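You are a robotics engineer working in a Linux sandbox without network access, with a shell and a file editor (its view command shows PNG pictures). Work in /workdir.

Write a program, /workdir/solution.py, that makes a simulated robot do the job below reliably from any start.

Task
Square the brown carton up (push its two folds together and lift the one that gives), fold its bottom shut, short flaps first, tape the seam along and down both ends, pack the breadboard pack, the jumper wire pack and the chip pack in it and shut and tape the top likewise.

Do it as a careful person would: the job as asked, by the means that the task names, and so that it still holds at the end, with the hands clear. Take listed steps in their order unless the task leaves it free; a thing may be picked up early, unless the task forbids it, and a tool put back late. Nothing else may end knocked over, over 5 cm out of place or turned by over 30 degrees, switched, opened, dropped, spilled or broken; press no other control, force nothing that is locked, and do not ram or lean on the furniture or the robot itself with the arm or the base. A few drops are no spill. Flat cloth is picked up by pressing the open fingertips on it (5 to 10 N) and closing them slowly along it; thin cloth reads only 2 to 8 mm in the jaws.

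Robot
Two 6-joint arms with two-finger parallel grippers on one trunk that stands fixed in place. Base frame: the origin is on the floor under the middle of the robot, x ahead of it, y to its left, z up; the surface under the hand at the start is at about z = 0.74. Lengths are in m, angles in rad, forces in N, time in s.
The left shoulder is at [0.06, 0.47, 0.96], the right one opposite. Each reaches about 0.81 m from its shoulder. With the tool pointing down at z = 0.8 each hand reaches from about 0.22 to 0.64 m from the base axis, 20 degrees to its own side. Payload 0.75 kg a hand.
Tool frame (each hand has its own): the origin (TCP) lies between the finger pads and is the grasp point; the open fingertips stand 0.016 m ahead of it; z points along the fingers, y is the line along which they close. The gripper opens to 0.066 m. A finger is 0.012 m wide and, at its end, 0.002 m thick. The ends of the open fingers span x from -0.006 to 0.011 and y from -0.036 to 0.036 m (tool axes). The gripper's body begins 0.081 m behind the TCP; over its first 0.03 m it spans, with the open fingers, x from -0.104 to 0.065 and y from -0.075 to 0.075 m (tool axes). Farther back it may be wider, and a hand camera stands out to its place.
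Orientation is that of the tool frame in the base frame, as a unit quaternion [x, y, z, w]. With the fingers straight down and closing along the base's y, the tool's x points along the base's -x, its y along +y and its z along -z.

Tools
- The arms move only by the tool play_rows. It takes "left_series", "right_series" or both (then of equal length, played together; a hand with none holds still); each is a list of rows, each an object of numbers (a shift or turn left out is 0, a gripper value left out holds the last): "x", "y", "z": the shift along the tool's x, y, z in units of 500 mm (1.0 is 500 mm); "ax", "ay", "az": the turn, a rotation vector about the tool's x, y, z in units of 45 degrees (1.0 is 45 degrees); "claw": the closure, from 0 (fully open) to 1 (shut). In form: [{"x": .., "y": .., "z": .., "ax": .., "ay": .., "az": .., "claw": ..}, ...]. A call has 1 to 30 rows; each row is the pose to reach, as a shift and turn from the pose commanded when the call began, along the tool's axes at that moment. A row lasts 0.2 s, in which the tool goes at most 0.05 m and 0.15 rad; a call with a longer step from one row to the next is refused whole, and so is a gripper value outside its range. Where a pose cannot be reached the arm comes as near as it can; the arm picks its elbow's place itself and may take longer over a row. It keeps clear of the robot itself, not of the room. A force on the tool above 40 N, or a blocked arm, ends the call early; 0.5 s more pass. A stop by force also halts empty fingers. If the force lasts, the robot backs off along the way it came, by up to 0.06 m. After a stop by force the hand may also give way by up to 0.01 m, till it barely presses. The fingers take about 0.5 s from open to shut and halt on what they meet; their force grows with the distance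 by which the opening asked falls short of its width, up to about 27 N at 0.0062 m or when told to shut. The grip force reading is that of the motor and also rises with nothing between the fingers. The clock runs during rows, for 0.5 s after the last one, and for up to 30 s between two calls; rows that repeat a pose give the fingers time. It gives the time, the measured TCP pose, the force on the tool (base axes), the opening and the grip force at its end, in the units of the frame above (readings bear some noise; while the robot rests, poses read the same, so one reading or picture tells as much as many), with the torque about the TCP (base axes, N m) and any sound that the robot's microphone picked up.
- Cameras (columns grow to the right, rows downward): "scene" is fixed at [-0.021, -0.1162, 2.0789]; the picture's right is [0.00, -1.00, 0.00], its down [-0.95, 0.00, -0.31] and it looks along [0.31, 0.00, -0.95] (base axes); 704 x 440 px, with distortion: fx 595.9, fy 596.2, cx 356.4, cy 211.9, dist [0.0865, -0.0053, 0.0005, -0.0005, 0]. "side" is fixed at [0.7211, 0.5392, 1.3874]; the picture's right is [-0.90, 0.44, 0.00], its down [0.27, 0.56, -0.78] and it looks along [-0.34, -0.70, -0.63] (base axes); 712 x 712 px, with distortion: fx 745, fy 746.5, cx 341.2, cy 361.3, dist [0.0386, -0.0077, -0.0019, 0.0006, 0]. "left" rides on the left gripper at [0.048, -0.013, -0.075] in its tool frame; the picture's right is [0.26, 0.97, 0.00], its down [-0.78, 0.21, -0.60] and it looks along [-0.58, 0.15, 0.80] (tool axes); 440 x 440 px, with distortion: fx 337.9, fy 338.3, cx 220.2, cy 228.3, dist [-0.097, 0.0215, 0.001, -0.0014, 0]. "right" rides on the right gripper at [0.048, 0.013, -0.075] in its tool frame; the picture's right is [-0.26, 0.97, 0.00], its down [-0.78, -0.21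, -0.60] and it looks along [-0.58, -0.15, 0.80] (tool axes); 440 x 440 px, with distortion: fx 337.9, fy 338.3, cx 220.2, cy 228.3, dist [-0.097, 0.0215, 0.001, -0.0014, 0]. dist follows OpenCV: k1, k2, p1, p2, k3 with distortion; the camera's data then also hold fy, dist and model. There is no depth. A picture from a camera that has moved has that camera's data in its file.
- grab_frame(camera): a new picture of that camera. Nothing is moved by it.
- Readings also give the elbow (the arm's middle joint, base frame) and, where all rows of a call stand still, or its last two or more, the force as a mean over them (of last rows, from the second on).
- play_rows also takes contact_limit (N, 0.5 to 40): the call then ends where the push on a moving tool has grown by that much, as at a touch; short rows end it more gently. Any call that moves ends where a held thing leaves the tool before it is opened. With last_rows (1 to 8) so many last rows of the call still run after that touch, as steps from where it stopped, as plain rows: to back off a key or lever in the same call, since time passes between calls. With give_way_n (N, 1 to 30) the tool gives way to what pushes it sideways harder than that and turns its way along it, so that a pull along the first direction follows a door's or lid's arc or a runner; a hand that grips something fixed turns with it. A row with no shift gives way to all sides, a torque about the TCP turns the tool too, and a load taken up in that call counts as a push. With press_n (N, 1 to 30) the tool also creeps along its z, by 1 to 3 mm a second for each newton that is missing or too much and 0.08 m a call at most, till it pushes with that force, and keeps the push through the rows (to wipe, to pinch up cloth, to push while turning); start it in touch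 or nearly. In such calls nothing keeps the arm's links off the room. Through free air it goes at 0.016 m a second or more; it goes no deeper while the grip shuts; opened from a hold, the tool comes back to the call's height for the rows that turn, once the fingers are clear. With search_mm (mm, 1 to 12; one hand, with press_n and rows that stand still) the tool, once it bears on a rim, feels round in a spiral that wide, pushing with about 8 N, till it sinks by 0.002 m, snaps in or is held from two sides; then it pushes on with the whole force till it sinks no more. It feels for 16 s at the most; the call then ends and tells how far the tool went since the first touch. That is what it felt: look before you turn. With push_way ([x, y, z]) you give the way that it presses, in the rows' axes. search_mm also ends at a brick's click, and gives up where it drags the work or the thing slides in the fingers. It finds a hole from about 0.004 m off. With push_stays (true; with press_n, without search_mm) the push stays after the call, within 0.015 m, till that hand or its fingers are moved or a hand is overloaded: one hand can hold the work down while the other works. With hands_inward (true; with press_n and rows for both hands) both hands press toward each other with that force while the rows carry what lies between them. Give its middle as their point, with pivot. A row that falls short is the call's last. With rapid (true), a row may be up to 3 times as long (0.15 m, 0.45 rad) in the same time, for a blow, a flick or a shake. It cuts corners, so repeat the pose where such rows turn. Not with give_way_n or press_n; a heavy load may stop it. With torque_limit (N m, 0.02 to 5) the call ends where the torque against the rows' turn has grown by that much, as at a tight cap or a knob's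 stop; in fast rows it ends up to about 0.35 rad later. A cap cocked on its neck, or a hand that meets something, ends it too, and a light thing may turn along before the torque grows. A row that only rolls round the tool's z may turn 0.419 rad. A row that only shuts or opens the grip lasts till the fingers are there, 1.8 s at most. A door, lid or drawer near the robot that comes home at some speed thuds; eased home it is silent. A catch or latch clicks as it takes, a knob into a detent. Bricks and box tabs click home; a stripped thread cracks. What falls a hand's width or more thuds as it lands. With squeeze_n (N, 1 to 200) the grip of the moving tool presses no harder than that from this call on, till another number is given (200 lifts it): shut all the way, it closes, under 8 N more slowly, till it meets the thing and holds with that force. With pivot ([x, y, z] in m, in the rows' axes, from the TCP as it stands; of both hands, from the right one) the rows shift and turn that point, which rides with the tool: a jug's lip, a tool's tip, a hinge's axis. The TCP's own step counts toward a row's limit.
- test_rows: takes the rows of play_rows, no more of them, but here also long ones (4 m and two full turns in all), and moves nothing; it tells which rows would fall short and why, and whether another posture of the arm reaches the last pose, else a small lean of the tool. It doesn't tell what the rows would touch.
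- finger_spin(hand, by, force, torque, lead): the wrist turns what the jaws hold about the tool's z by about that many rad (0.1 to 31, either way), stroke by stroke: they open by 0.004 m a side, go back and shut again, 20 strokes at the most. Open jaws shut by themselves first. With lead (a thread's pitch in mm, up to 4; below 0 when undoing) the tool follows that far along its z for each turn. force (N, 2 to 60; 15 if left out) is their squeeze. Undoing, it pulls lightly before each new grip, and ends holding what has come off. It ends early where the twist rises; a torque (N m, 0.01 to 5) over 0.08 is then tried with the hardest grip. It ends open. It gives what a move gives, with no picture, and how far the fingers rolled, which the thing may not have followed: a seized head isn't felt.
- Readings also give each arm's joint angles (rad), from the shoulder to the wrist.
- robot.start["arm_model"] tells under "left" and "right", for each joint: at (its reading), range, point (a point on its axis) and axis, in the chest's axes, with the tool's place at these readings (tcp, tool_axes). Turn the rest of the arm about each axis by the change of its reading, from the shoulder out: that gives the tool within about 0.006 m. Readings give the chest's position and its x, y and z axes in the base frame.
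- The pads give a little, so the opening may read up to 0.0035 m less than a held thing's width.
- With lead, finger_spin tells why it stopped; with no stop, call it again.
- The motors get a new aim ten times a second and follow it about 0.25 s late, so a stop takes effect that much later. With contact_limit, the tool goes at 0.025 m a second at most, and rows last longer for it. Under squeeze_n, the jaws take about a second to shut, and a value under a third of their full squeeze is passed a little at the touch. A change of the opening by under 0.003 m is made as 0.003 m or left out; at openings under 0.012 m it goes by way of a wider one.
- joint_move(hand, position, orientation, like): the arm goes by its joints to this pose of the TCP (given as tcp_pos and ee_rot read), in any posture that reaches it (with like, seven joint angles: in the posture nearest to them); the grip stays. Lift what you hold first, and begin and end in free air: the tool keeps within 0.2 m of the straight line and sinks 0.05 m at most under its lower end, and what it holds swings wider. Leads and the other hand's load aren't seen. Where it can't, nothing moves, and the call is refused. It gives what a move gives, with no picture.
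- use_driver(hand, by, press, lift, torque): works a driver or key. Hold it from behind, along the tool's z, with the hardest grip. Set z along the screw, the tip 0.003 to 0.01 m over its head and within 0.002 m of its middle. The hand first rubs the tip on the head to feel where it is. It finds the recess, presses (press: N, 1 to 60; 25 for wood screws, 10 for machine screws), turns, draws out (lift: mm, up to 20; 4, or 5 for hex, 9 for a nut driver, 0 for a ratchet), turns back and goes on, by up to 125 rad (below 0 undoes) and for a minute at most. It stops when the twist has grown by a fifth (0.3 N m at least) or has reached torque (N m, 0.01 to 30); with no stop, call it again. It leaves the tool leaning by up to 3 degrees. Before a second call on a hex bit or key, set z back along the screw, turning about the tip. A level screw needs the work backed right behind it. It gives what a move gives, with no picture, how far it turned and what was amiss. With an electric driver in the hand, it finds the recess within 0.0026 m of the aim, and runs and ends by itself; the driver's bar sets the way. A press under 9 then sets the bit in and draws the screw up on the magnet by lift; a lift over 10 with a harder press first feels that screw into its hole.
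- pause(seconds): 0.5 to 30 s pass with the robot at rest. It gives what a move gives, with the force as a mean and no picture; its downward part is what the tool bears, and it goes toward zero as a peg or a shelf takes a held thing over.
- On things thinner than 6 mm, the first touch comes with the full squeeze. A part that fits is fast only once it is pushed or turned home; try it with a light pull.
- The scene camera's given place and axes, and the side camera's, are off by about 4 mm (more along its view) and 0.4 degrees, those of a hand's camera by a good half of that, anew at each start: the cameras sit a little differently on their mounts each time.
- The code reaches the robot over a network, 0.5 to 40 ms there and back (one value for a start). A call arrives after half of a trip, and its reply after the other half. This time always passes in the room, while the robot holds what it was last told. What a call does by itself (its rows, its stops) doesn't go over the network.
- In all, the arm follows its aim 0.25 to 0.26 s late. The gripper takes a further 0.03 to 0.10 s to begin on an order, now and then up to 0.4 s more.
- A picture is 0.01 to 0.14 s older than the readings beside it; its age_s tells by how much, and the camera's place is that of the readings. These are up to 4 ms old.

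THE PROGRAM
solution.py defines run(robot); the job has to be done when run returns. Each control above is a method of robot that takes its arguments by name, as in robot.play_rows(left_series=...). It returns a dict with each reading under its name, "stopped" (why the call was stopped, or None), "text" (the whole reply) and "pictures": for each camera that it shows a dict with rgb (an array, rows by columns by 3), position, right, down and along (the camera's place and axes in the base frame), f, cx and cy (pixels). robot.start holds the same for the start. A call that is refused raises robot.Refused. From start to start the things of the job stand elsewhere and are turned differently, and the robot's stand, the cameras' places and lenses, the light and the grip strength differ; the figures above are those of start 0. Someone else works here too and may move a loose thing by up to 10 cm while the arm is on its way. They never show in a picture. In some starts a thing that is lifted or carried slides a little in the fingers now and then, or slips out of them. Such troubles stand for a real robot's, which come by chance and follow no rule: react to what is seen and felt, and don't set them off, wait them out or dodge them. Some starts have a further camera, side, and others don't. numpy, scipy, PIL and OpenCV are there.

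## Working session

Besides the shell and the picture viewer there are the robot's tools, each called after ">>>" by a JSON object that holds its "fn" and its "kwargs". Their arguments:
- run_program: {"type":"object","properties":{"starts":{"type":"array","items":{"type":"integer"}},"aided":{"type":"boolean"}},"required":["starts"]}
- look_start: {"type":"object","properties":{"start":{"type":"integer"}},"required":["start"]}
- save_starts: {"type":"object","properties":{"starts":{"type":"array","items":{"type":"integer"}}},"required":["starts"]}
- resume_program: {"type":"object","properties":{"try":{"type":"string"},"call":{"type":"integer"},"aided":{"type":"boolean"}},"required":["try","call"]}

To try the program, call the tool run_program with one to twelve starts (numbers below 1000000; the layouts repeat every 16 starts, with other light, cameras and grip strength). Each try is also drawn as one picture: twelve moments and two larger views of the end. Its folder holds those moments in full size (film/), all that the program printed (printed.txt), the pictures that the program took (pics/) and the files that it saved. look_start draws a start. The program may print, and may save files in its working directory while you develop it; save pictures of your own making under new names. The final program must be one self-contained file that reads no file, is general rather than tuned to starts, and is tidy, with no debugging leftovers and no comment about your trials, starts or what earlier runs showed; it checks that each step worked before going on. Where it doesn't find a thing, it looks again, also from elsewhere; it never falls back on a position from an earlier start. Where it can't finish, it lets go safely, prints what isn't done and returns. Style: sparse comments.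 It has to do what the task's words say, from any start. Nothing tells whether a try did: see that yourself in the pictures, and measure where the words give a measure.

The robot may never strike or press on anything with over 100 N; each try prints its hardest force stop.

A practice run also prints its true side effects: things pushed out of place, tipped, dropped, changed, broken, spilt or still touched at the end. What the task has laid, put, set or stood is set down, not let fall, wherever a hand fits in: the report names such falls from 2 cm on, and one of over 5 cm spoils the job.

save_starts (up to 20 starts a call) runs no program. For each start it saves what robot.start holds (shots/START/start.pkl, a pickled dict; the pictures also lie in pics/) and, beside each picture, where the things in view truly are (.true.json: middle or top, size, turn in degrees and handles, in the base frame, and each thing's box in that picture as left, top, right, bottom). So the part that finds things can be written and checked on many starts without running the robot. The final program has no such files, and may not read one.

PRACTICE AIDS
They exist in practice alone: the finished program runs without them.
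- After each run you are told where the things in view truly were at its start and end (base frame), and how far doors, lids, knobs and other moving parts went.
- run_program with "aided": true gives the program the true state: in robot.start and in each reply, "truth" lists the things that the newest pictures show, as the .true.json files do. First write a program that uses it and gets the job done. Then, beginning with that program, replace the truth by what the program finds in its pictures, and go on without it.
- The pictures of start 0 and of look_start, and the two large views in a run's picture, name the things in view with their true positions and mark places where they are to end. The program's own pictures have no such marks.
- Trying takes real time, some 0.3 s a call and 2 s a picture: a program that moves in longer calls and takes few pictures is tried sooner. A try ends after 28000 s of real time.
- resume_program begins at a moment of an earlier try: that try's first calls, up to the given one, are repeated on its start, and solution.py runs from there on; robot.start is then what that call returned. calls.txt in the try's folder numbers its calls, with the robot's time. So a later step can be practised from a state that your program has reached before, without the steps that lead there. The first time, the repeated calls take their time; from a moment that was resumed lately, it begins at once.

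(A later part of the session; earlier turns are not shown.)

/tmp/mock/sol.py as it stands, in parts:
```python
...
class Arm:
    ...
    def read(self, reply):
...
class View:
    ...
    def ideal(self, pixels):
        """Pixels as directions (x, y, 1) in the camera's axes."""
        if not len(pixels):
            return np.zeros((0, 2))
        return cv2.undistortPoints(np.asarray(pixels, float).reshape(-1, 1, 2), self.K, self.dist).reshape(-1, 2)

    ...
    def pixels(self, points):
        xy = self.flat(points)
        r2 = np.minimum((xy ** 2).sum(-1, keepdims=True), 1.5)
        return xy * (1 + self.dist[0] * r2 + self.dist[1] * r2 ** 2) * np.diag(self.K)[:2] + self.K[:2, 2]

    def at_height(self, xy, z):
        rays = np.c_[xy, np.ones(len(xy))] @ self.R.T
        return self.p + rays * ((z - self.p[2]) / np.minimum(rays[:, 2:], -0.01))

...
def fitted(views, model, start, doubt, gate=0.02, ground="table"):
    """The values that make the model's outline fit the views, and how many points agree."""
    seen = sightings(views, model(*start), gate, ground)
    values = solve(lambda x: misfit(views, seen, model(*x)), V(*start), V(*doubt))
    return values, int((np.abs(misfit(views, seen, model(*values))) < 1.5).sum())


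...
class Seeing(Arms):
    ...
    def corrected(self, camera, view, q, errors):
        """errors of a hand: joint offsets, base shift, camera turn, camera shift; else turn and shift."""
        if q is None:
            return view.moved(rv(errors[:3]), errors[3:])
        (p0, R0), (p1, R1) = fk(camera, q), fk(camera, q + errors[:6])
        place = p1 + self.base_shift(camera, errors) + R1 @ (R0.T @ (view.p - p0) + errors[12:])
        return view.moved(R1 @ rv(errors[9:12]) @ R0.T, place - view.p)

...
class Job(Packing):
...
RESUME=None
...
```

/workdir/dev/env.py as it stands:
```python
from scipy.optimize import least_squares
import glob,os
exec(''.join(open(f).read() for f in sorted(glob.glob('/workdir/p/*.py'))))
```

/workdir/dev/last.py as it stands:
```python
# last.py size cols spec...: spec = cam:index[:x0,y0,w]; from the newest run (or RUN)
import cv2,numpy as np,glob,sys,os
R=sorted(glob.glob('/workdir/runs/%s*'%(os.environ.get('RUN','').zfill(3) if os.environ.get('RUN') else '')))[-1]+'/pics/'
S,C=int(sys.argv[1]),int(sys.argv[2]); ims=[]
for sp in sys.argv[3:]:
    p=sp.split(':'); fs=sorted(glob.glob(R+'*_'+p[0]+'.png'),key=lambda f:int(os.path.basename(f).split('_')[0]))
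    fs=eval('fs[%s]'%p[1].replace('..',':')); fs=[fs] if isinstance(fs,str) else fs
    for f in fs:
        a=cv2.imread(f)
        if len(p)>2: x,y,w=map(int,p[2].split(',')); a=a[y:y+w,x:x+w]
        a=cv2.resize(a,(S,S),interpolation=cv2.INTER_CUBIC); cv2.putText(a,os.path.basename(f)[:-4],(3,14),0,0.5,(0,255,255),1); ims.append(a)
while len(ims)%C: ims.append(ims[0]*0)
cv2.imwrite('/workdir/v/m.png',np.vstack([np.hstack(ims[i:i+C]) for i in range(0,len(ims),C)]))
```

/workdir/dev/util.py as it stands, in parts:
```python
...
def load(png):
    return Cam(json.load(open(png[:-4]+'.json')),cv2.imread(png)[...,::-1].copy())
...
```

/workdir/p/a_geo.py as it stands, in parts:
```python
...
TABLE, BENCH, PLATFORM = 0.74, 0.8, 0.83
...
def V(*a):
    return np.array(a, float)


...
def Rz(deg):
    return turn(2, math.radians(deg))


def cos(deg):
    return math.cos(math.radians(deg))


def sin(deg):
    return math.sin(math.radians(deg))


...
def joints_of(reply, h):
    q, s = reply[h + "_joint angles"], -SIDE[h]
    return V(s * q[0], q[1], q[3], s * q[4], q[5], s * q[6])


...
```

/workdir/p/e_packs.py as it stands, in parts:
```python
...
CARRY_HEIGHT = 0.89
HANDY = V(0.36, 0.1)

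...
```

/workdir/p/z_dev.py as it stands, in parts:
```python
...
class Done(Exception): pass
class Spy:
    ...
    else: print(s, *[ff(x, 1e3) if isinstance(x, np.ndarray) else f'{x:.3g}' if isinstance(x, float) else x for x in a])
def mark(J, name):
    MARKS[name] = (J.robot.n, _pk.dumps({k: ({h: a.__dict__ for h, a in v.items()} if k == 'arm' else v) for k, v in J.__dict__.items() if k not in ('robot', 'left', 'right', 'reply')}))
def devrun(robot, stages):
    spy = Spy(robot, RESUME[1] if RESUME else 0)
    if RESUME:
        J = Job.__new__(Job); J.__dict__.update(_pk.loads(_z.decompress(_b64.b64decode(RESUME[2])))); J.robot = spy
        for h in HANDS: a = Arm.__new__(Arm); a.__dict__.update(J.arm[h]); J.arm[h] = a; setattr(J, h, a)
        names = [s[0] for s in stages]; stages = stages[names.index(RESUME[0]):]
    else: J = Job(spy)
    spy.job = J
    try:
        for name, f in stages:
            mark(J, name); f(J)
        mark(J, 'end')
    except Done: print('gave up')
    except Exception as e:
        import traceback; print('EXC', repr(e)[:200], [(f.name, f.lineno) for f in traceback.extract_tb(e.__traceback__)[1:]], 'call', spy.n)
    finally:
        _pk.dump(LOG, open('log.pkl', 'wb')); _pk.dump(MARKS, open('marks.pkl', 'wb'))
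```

View /workdir/runs/052_start0/film.png

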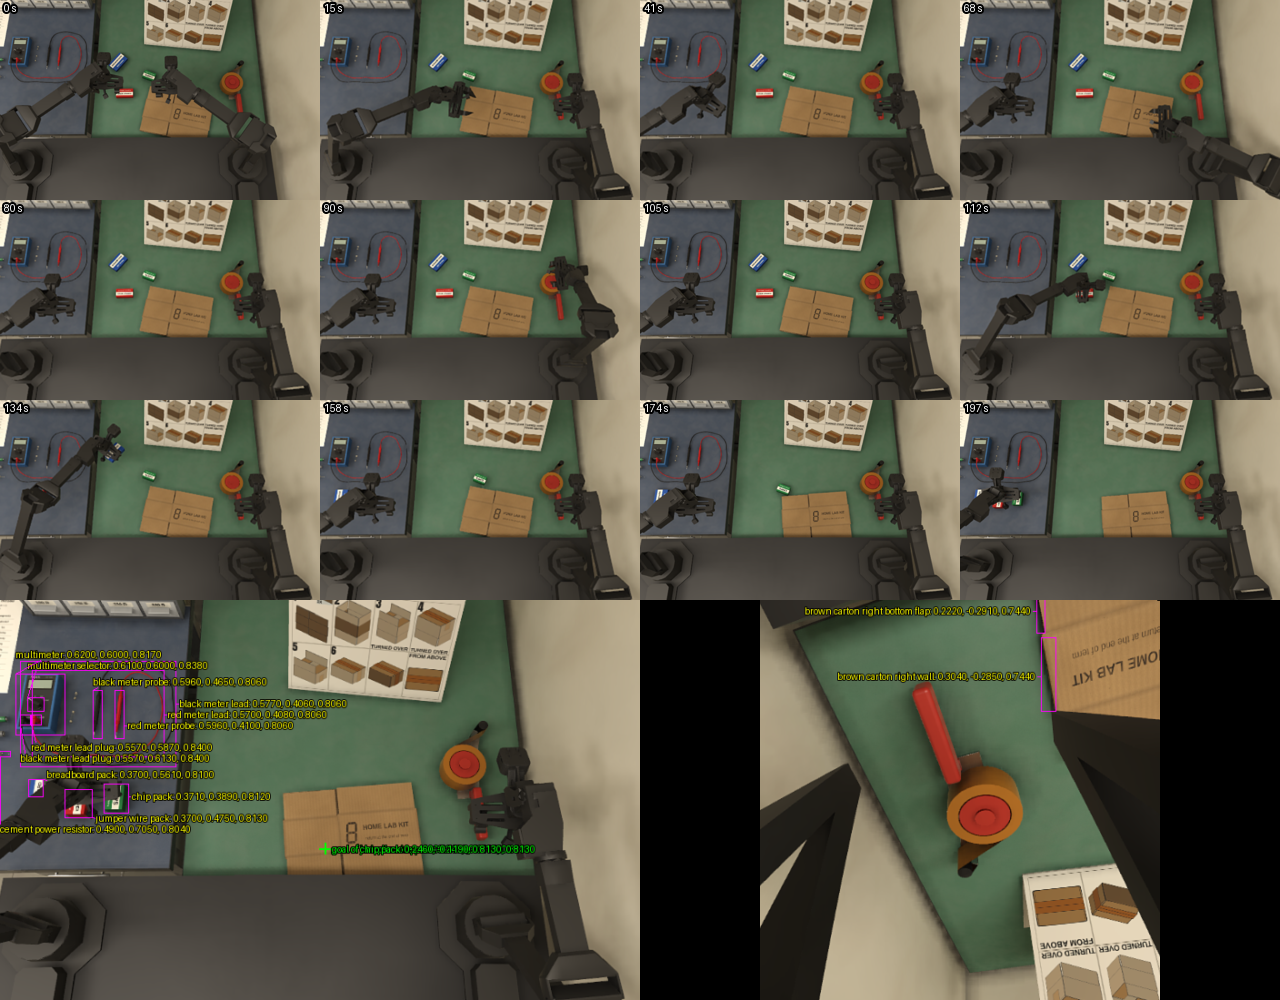

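```bash
cd /workdir && python3 - <<'E'
import re
s=open('p/z_dev.py').read()
s=s[:s.index('def mark(')]+'''import io as _io
class _P(_pk.Pickler):
    def persistent_id(s, o): return o.__name__ if isinstance(o, type) and globals().get(o.__name__) is o and o.__module__ == Done.__module__ else None
class _U(_pk.Unpickler):
    def persistent_load(s, n): return globals()[n]
def mark(J, name):
    f = _io.BytesIO(); _P(f).dump({k: v for k, v in J.__dict__.items() if k not in ('robot',)} | {'reply': {k: v for k, v in getattr(J, 'reply', {}).items() if k != 'pictures'}})
    MARKS[name] = (J.robot.n, f.getvalue())
def devrun(robot, stages):
    spy = Spy(robot, RESUME[1] if RESUME else 0)
    if RESUME:
        J = Job.__new__(Job); J.__dict__.update(_U(_io.BytesIO(_z.decompress(_b64.b64decode(RESUME[2])))).load()); J.robot = spy
        names = [s[0] for s in stages]; stages = stages[names.index(RESUME[0]):]
    else: J = Job(spy)
'''+s[s.index('    spy.job = J'):]
open('p/z_dev.py','w').write(s)
s=open('p/e_packs.py').read().replace('HANDY = V(0.36, 0.1)','HANDY = V(0.46, 0.12)'); open('p/e_packs.py','w').write(s)
E
ls runs/052_start0/ runs/052_start0/pics | head -80 | tr '\n' ' '; python3 dev/last.py 440 4 right:-5..-1
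```

```text
runs/052_start0/: calls.txt film film.png log.pkl marks.pkl pics printed.txt solution.py  runs/052_start0/pics: 000_left.json 000_left.png 000_right.json 000_right.png 000_scene.json 000_scene.png 000_side.json 000_side.png 003_scene.json 003_scene.png 005_left.json 005_left.png 008_left.json 008_left.png 011_left.json 011_left.png 013_left.json 013_left.png 015_left.json 015_left.png 018_left.json 018_left.png 020_left.json 020_left.png 023_left.json 023_left.png 025_left.json 025_left.png 030_right.json 030_right.png 033_right.json 033_right.png 035_right.json 035_right.png 037_right.json 037_right.png 040_right.json 040_right.png 042_right.json 042_right.png 044_right.json 044_right.png 047_right.json 047_right.png 049_right.json 049_right.png 052_scene.json 052_scene.png 056_scene.json 056_scene.png 058_right.json 058_right.png 059_scene.json 059_scene.png 062_right.json 062_right.png 065_right.json 065_right.png 067_right.json 067_right.png 070_right.json 070_right.png 073_left.json 073_left.png 076_left.json 076_left.png 078_left.json 078_left.png 080_scene.json 
```

```bash
cd /workdir && python3 dev/last.py 440 4 right:11..15
```

```text
(no output)
```

View /workdir/v/m.png

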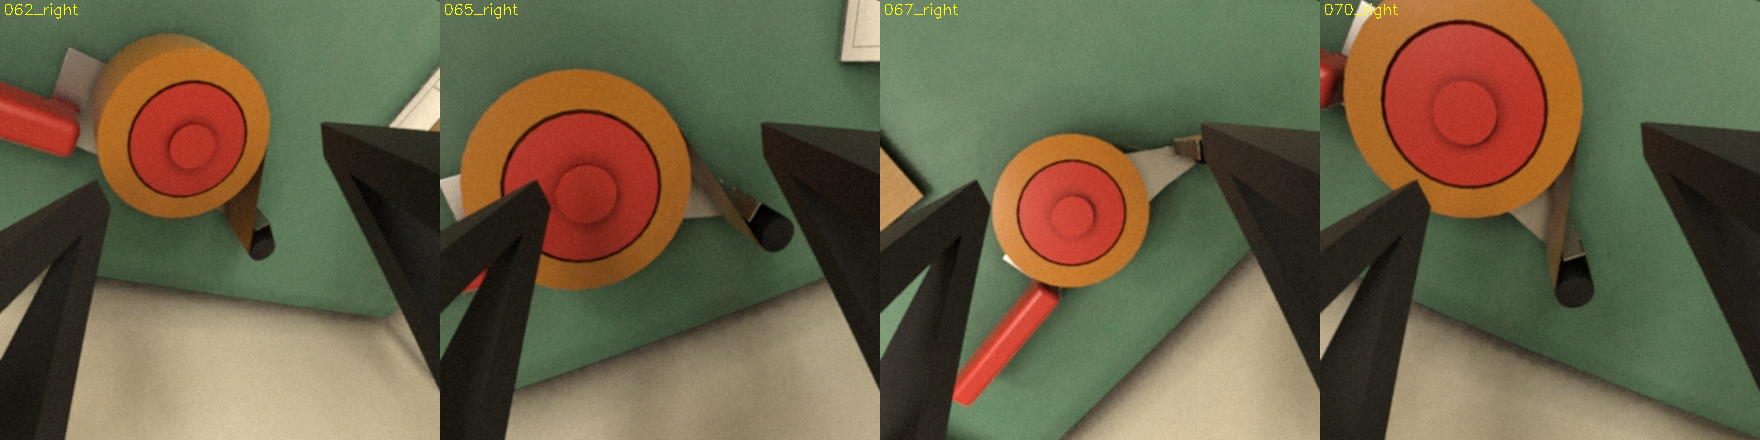

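```bash
cd /workdir && cat > /tmp/g.py <<'E'
import pickle
exec(open('/workdir/dev/env.py').read())
R='/workdir/runs/052_start0/'
M=pickle.load(open(R+'marks.pkl','rb')); st=pickle.loads(M['see'][1]); err=st['errors']
L=[e for e in pickle.load(open(R+'log.pkl','rb')) if e[0]=='pic' and e[2]=='right'][10:14]
J=Seeing.__new__(Seeing)
vs=[J.corrected('right',View(e[4]),joints_of(e[3],'right'),err['right']) for e in L]
print([t for t in L[0][5] if 'gun' in t['name']])
g,n=fitted(vs,gun,(0.466,-0.471,2.1),(0.01,0.01,3)); print(g,n)
out=[]
for k,(v,c) in enumerate(zip(vs,[(261,248),(776-440,233),None,(1575-1320,291)])):
    im=cv2.resize(L[k][4]['rgb'][...,::-1],None,fx=3,fy=3,interpolation=cv2.INTER_CUBIC).astype(float)
    im=(255*(im/255)**0.6).astype(np.uint8).copy()
    if c is not None:
        for z in (0.79,0.794,0.798): print(k,z,((v.at_height(v.ideal([c]),z)[0]-V(*g[:2],0))@Rz(g[2]))*1000)
    for z in (0.004,0.054):
      for a in range(0,360,15):
        p=v.pixels(V(*g[:2],TABLE+z)+Rz(g[2])@V(0.108+0.0125*cos(a),-0.0575+0.0125*sin(a),0))*3+1; cv2.circle(im,tuple(map(int,p)),1,(0,255,255),-1)
    p=(v.pixels(V(*g[:2],TABLE+0.04)+Rz(g[2])@V(0.095,-0.045,0))*3).astype(int); p=np.clip(p,200,1120)
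    out.append(im[p[1]-200:p[1]+200,p[0]-200:p[0]+200])
cv2.imwrite('/workdir/v/m.png',np.hstack(out))
E
python3 /tmp/g.py
```

```text
[{'name': 'red tape gun', 'centre': [0.428, -0.483, 0.769], 'size': [0.307, 0.125, 0.058], 'yaw': 2.0, 'tilt': 0, 'foot_top_z': [0.74, 0.798], 'handles': [[0.335, -0.504, 0.769]]}]
[ 0.4649 -0.4722  1.9734] 1020
0 0.79 [108.4091 -62.3212 790.    ]
0 0.794 [104.0098 -59.9088 794.    ]
0 0.798 [ 99.6104 -57.4963 798.    ]
1 0.79 [107.4439 -62.235  790.    ]
1 0.794 [104.5392 -59.3271 794.    ]
1 0.798 [101.6346 -56.4192 798.    ]
3 0.79 [107.5559 -62.3733 790.    ]
3 0.794 [104.942  -60.0927 794.    ]
3 0.798 [102.3282 -57.8122 798.    ]
```

```bash
cd /workdir && ls runs | tail -12 | tr '\n' ' '; for r in 046 047 048 049; do echo == $r; cut -c1-150 runs/${r}_*/printed.txt | head -24; done
```

```text
043_start6 044_start6 045_start6 046_start6 047_start6 048_start6 049_start6 050_start2 050_start7 051_start2 051_start7 052_start0 == 046
<down@182> ro 68,-430,-138 slip 1,-1,-1 e 5,-2,3 P 1,-2,3 w22 | box -2,-20,-0 33 90
== 047
<-126,-45,14@144> ro -1,-124,-43 slip 1,-0,-1 e 0,-1,1 P 3,1,5 w22 | box 1,1,-0 32 90 fbf=90 bbf=87
~<-110,-45,14@145> ro 0,-117,-44 slip 1,-1,2 e 1,-2,-1 P 3,6,4 w22 | box 1,1,-0 32 90 fbf=90 bbf=87
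<-110,-30,14@146> ro 1,-117,-33 slip 1,0,3 e -1,1,-4 P 0,4,6 w22 | box 1,1,-0 32 90 fbf=90 bbf=87
~<-110,-15,14@147> ro 1,-118,-15 slip 0,0,3 e 0,2,-2 P -0,3,7 w23 | box 1,1,-0 32 90 fbf=90 bbf=87
<-110,-30,14@148> ro 3,-117,-26 slip -0,1,3 e 0,2,3 P -1,5,2 w23 | box 1,1,-0 32 90 fbf=90 bbf=87
<-110,-45,14@149> ro 3,-119,-39 slip -1,1,3 e 2,2,4 P 1,4,1 w23 | box 1,1,-0 32 90 fbf=90 bbf=87
NOTE@150 heard: snap
<-106,-45,14@150> ro 5,-119,-43 slip 1,1,6 e 1,7,1 P 3,7,3 w24 | box 1,1,-0 32 90 fbf=90 bbf=87
<-106,-30,14@151> ro 2,-117,-36 slip 2,1,6 e -2,8,-7 P -1,6,6 w24 | box -1,1,-0 32 90 fbf=90 bbf=87
~<-106,-15,14@152> ro 1,-118,-19 slip -1,1,7 e -1,10,-5 P -1,5,7 w24 | box -1,1,-0 32 90 fbf=90 bbf=87
~<-106,-30,14@153> ro 4,-118,-29 slip 1,1,7 e 2,10,-1 P -1,5,2 w24 | box -1,1,-0 32 90 fbf=90 bbf=87
<-106,-45,14@154> ro 7,-119,-39 slip 2,1,6 e 3,7,4 P 1,6,-1 w24 | box -1,1,-0 32 90 fbf=90 bbf=87
<-101,-45,14@155> ro 5,-120,-42 slip 1,0,8 e 4,6,2 P 1,10,2 w24 | box -1,1,-0 32 90 fbf=90 bbf=87
<-101,-30,14@156> ro -2,-120,-35 slip -1,-0,9 e -0,12,-7 P -3,9,6 w24 | box -2,1,-0 32 90 fbf=90 bbf=87
~<-101,-15,14@157> ro -11,-117,-17 slip -5,-2,11 e -1,20,-6 P -2,5,6 w25 | box -2,0,-0 32 90 fbf=90 bbf=87
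<-101,-30,14@158> ro -6,-119,-22 slip -6,-2,11 e 4,20,4 P 0,8,-2 w26 | box -1,1,-0 32 90 fbf=90 bbf=87
<-101,-45,14@159> ro -8,-122,-36 slip -7,-3,11 e 4,17,4 P -1,7,-4 w26 | box -1,1,-0 32 90 fbf=90 bbf=87
NOTE@160 heard: snap
<-146,-40,18@160> ro 11,-160,-49 slip 2,4,2 e -2,-5,-7 P -3,-0,3 w22 | box -1,1,-0 32 90 fbf=90 bbf=87
== 048
<down@171> ro 70,-420,-143 slip 0,1,2 e -0,-0,2 P 1,-2,2 w22 | box -2,4,-0 33 90 bbf=51 fbf=53
== 049
<-126,-42,14@144> ro -0,-124,-42 slip 1,-0,-1 e 0,-1,-0 P 3,1,6 w22 | box 1,1,-0 32 90 fbf=90 bbf=87
~<-110,-42,14@145> ro -3,-118,-40 slip -0,-1,2 e 1,-2,0 P 3,5,5 w22 | box 1,1,-0 32 90 fbf=90 bbf=87
~<-110,-12,14@146> ro 0,-118,-15 slip 1,0,3 e -0,2,-4 P 0,5,6 w23 | box 1,1,-0 32 90 fbf=90 bbf=87
<-118,22,16@147> ro 9,-120,26 slip 3,2,1 e 2,1,4 P -0,0,6 w22 | box 1,1,-0 32 90 fbf=90 bbf=87
<-96,22,16@148> ro 7,-100,24 slip 3,2,1 e -1,-1,2 P 3,2,6 w22 | box 1,1,-0 32 90 fbf=90 bbf=87
~<-96,12,16@149> ro 6,-94,13 slip 2,1,1 e 1,5,0 P -1,-0,-9 w22 | box 0,-0,-0 32 90 fbf=90 bbf=90
~<-55,12,16@151> ro 1,-61,13 slip 1,-0,1 e 1,-4,-1 P 2,3,-6 w22 | box 0,-0,-0 32 90 fbf=90 bbf=90
<let@152> ro 1,-53,13 slip 1,-0,-0 e 1,1,-0 P 2,2,-6 w22 | box 1,9,-0 31 90 fbf=90 bbf=90
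<hold@156> bbf=90 fbf=90 lbf=90 lw=88 rbf=90 | 306,-124,861 y-59 t90 | L 386,-25,908 e -2,0,-8 P -1,1,-17 
<0,12,20@157> ro -2,-7,12 slip -1,-0,0 e -1,-7,-1 P 2,3,-5 w22 | box -0,9,-0 31 90 bbf=90 fbf=90
<90,12,26@159> ro -1,88,13 slip 1,-0,0 e 0,-0,-1 P 2,4,-4 w22 | box -0,9,-0 31 90 bbf=90 fbf=90
~<119,16,32@160> ro -2,121,14 slip 1,-0,-0 e -2,2,-2 P 4,3,7 w22 | box -0,9,-0 31 90 bbf=90 fbf=90
<119,-12,40@162> ro -4,121,-11 slip 1,-1,0 e -2,3,-0 P 3,4,5 w22 | box -0,9,-0 31 90 bbf=90 fbf=90
~<111,-12,40@163> ro -7,122,-23 slip 4,-1,-1 e -3,7,-9 P -4,-12,4 w22 | box -1,9,-0 31 90 bbf=90 fbf=90
NOTE@164 heard: snap
<111,-42,40@165> ro -7,117,-29 slip 3,-4,-3 e 4,-5,17 P -2,-10,-8 w22 | box -0,4,-0 32 90 bbf=90 fbf=90
<121,-42,25@166> ro -5,121,-25 slip 3,-4,0 e 6,-1,15 P -1,-4,-10 w22 | box 1,3,-0 32 90 bbf=90 fbf=90
<156,-40,20@168> ro -5,121,-25 slip 2,-4,6 e 7,-18,7 P 2,6,-3 w24 | box 1,4,-0 32 90 bbf=90 fbf=90
```

```bash
cd /workdir && python3 - <<'E'
import pickle,glob
for r in ('045','047','049'):
    L=pickle.load(open(glob.glob(f'runs/{r}_*')[0]+'/log.pkl','rb'))
    print(r,[(e[3],e[2].get('heard')) for e in L if e[0]=='move' and e[2].get('heard')])
E
ls runs/049_start6/pics | grep png | tail -8 | tr '\n' ' '; RUN=49 python3 dev/last.py 560 3 side:-3..:150,150,420
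```

```text
045 [(148, 'rip'), (151, 'rip'), (153, 'rip'), (158, 'rip'), (159, 'rip'), (160, 'rip'), (162, 'rip'), (175, 'snap')]
047 [(145, 'rip'), (147, 'rip'), (150, 'snap'), (152, 'rip'), (153, 'rip'), (157, 'rip'), (160, 'snap')]
049 [(145, 'rip'), (146, 'rip'), (149, 'rip'), (150, 'rip'), (157, 'rip, rip'), (158, 'rip, rip'), (160, 'rip'), (163, 'rip'), (164, 'snap')]
176_side.png 184_left.png 190_side.png 194_side.png 197_side.png 200_side.png 203_side.png 
```

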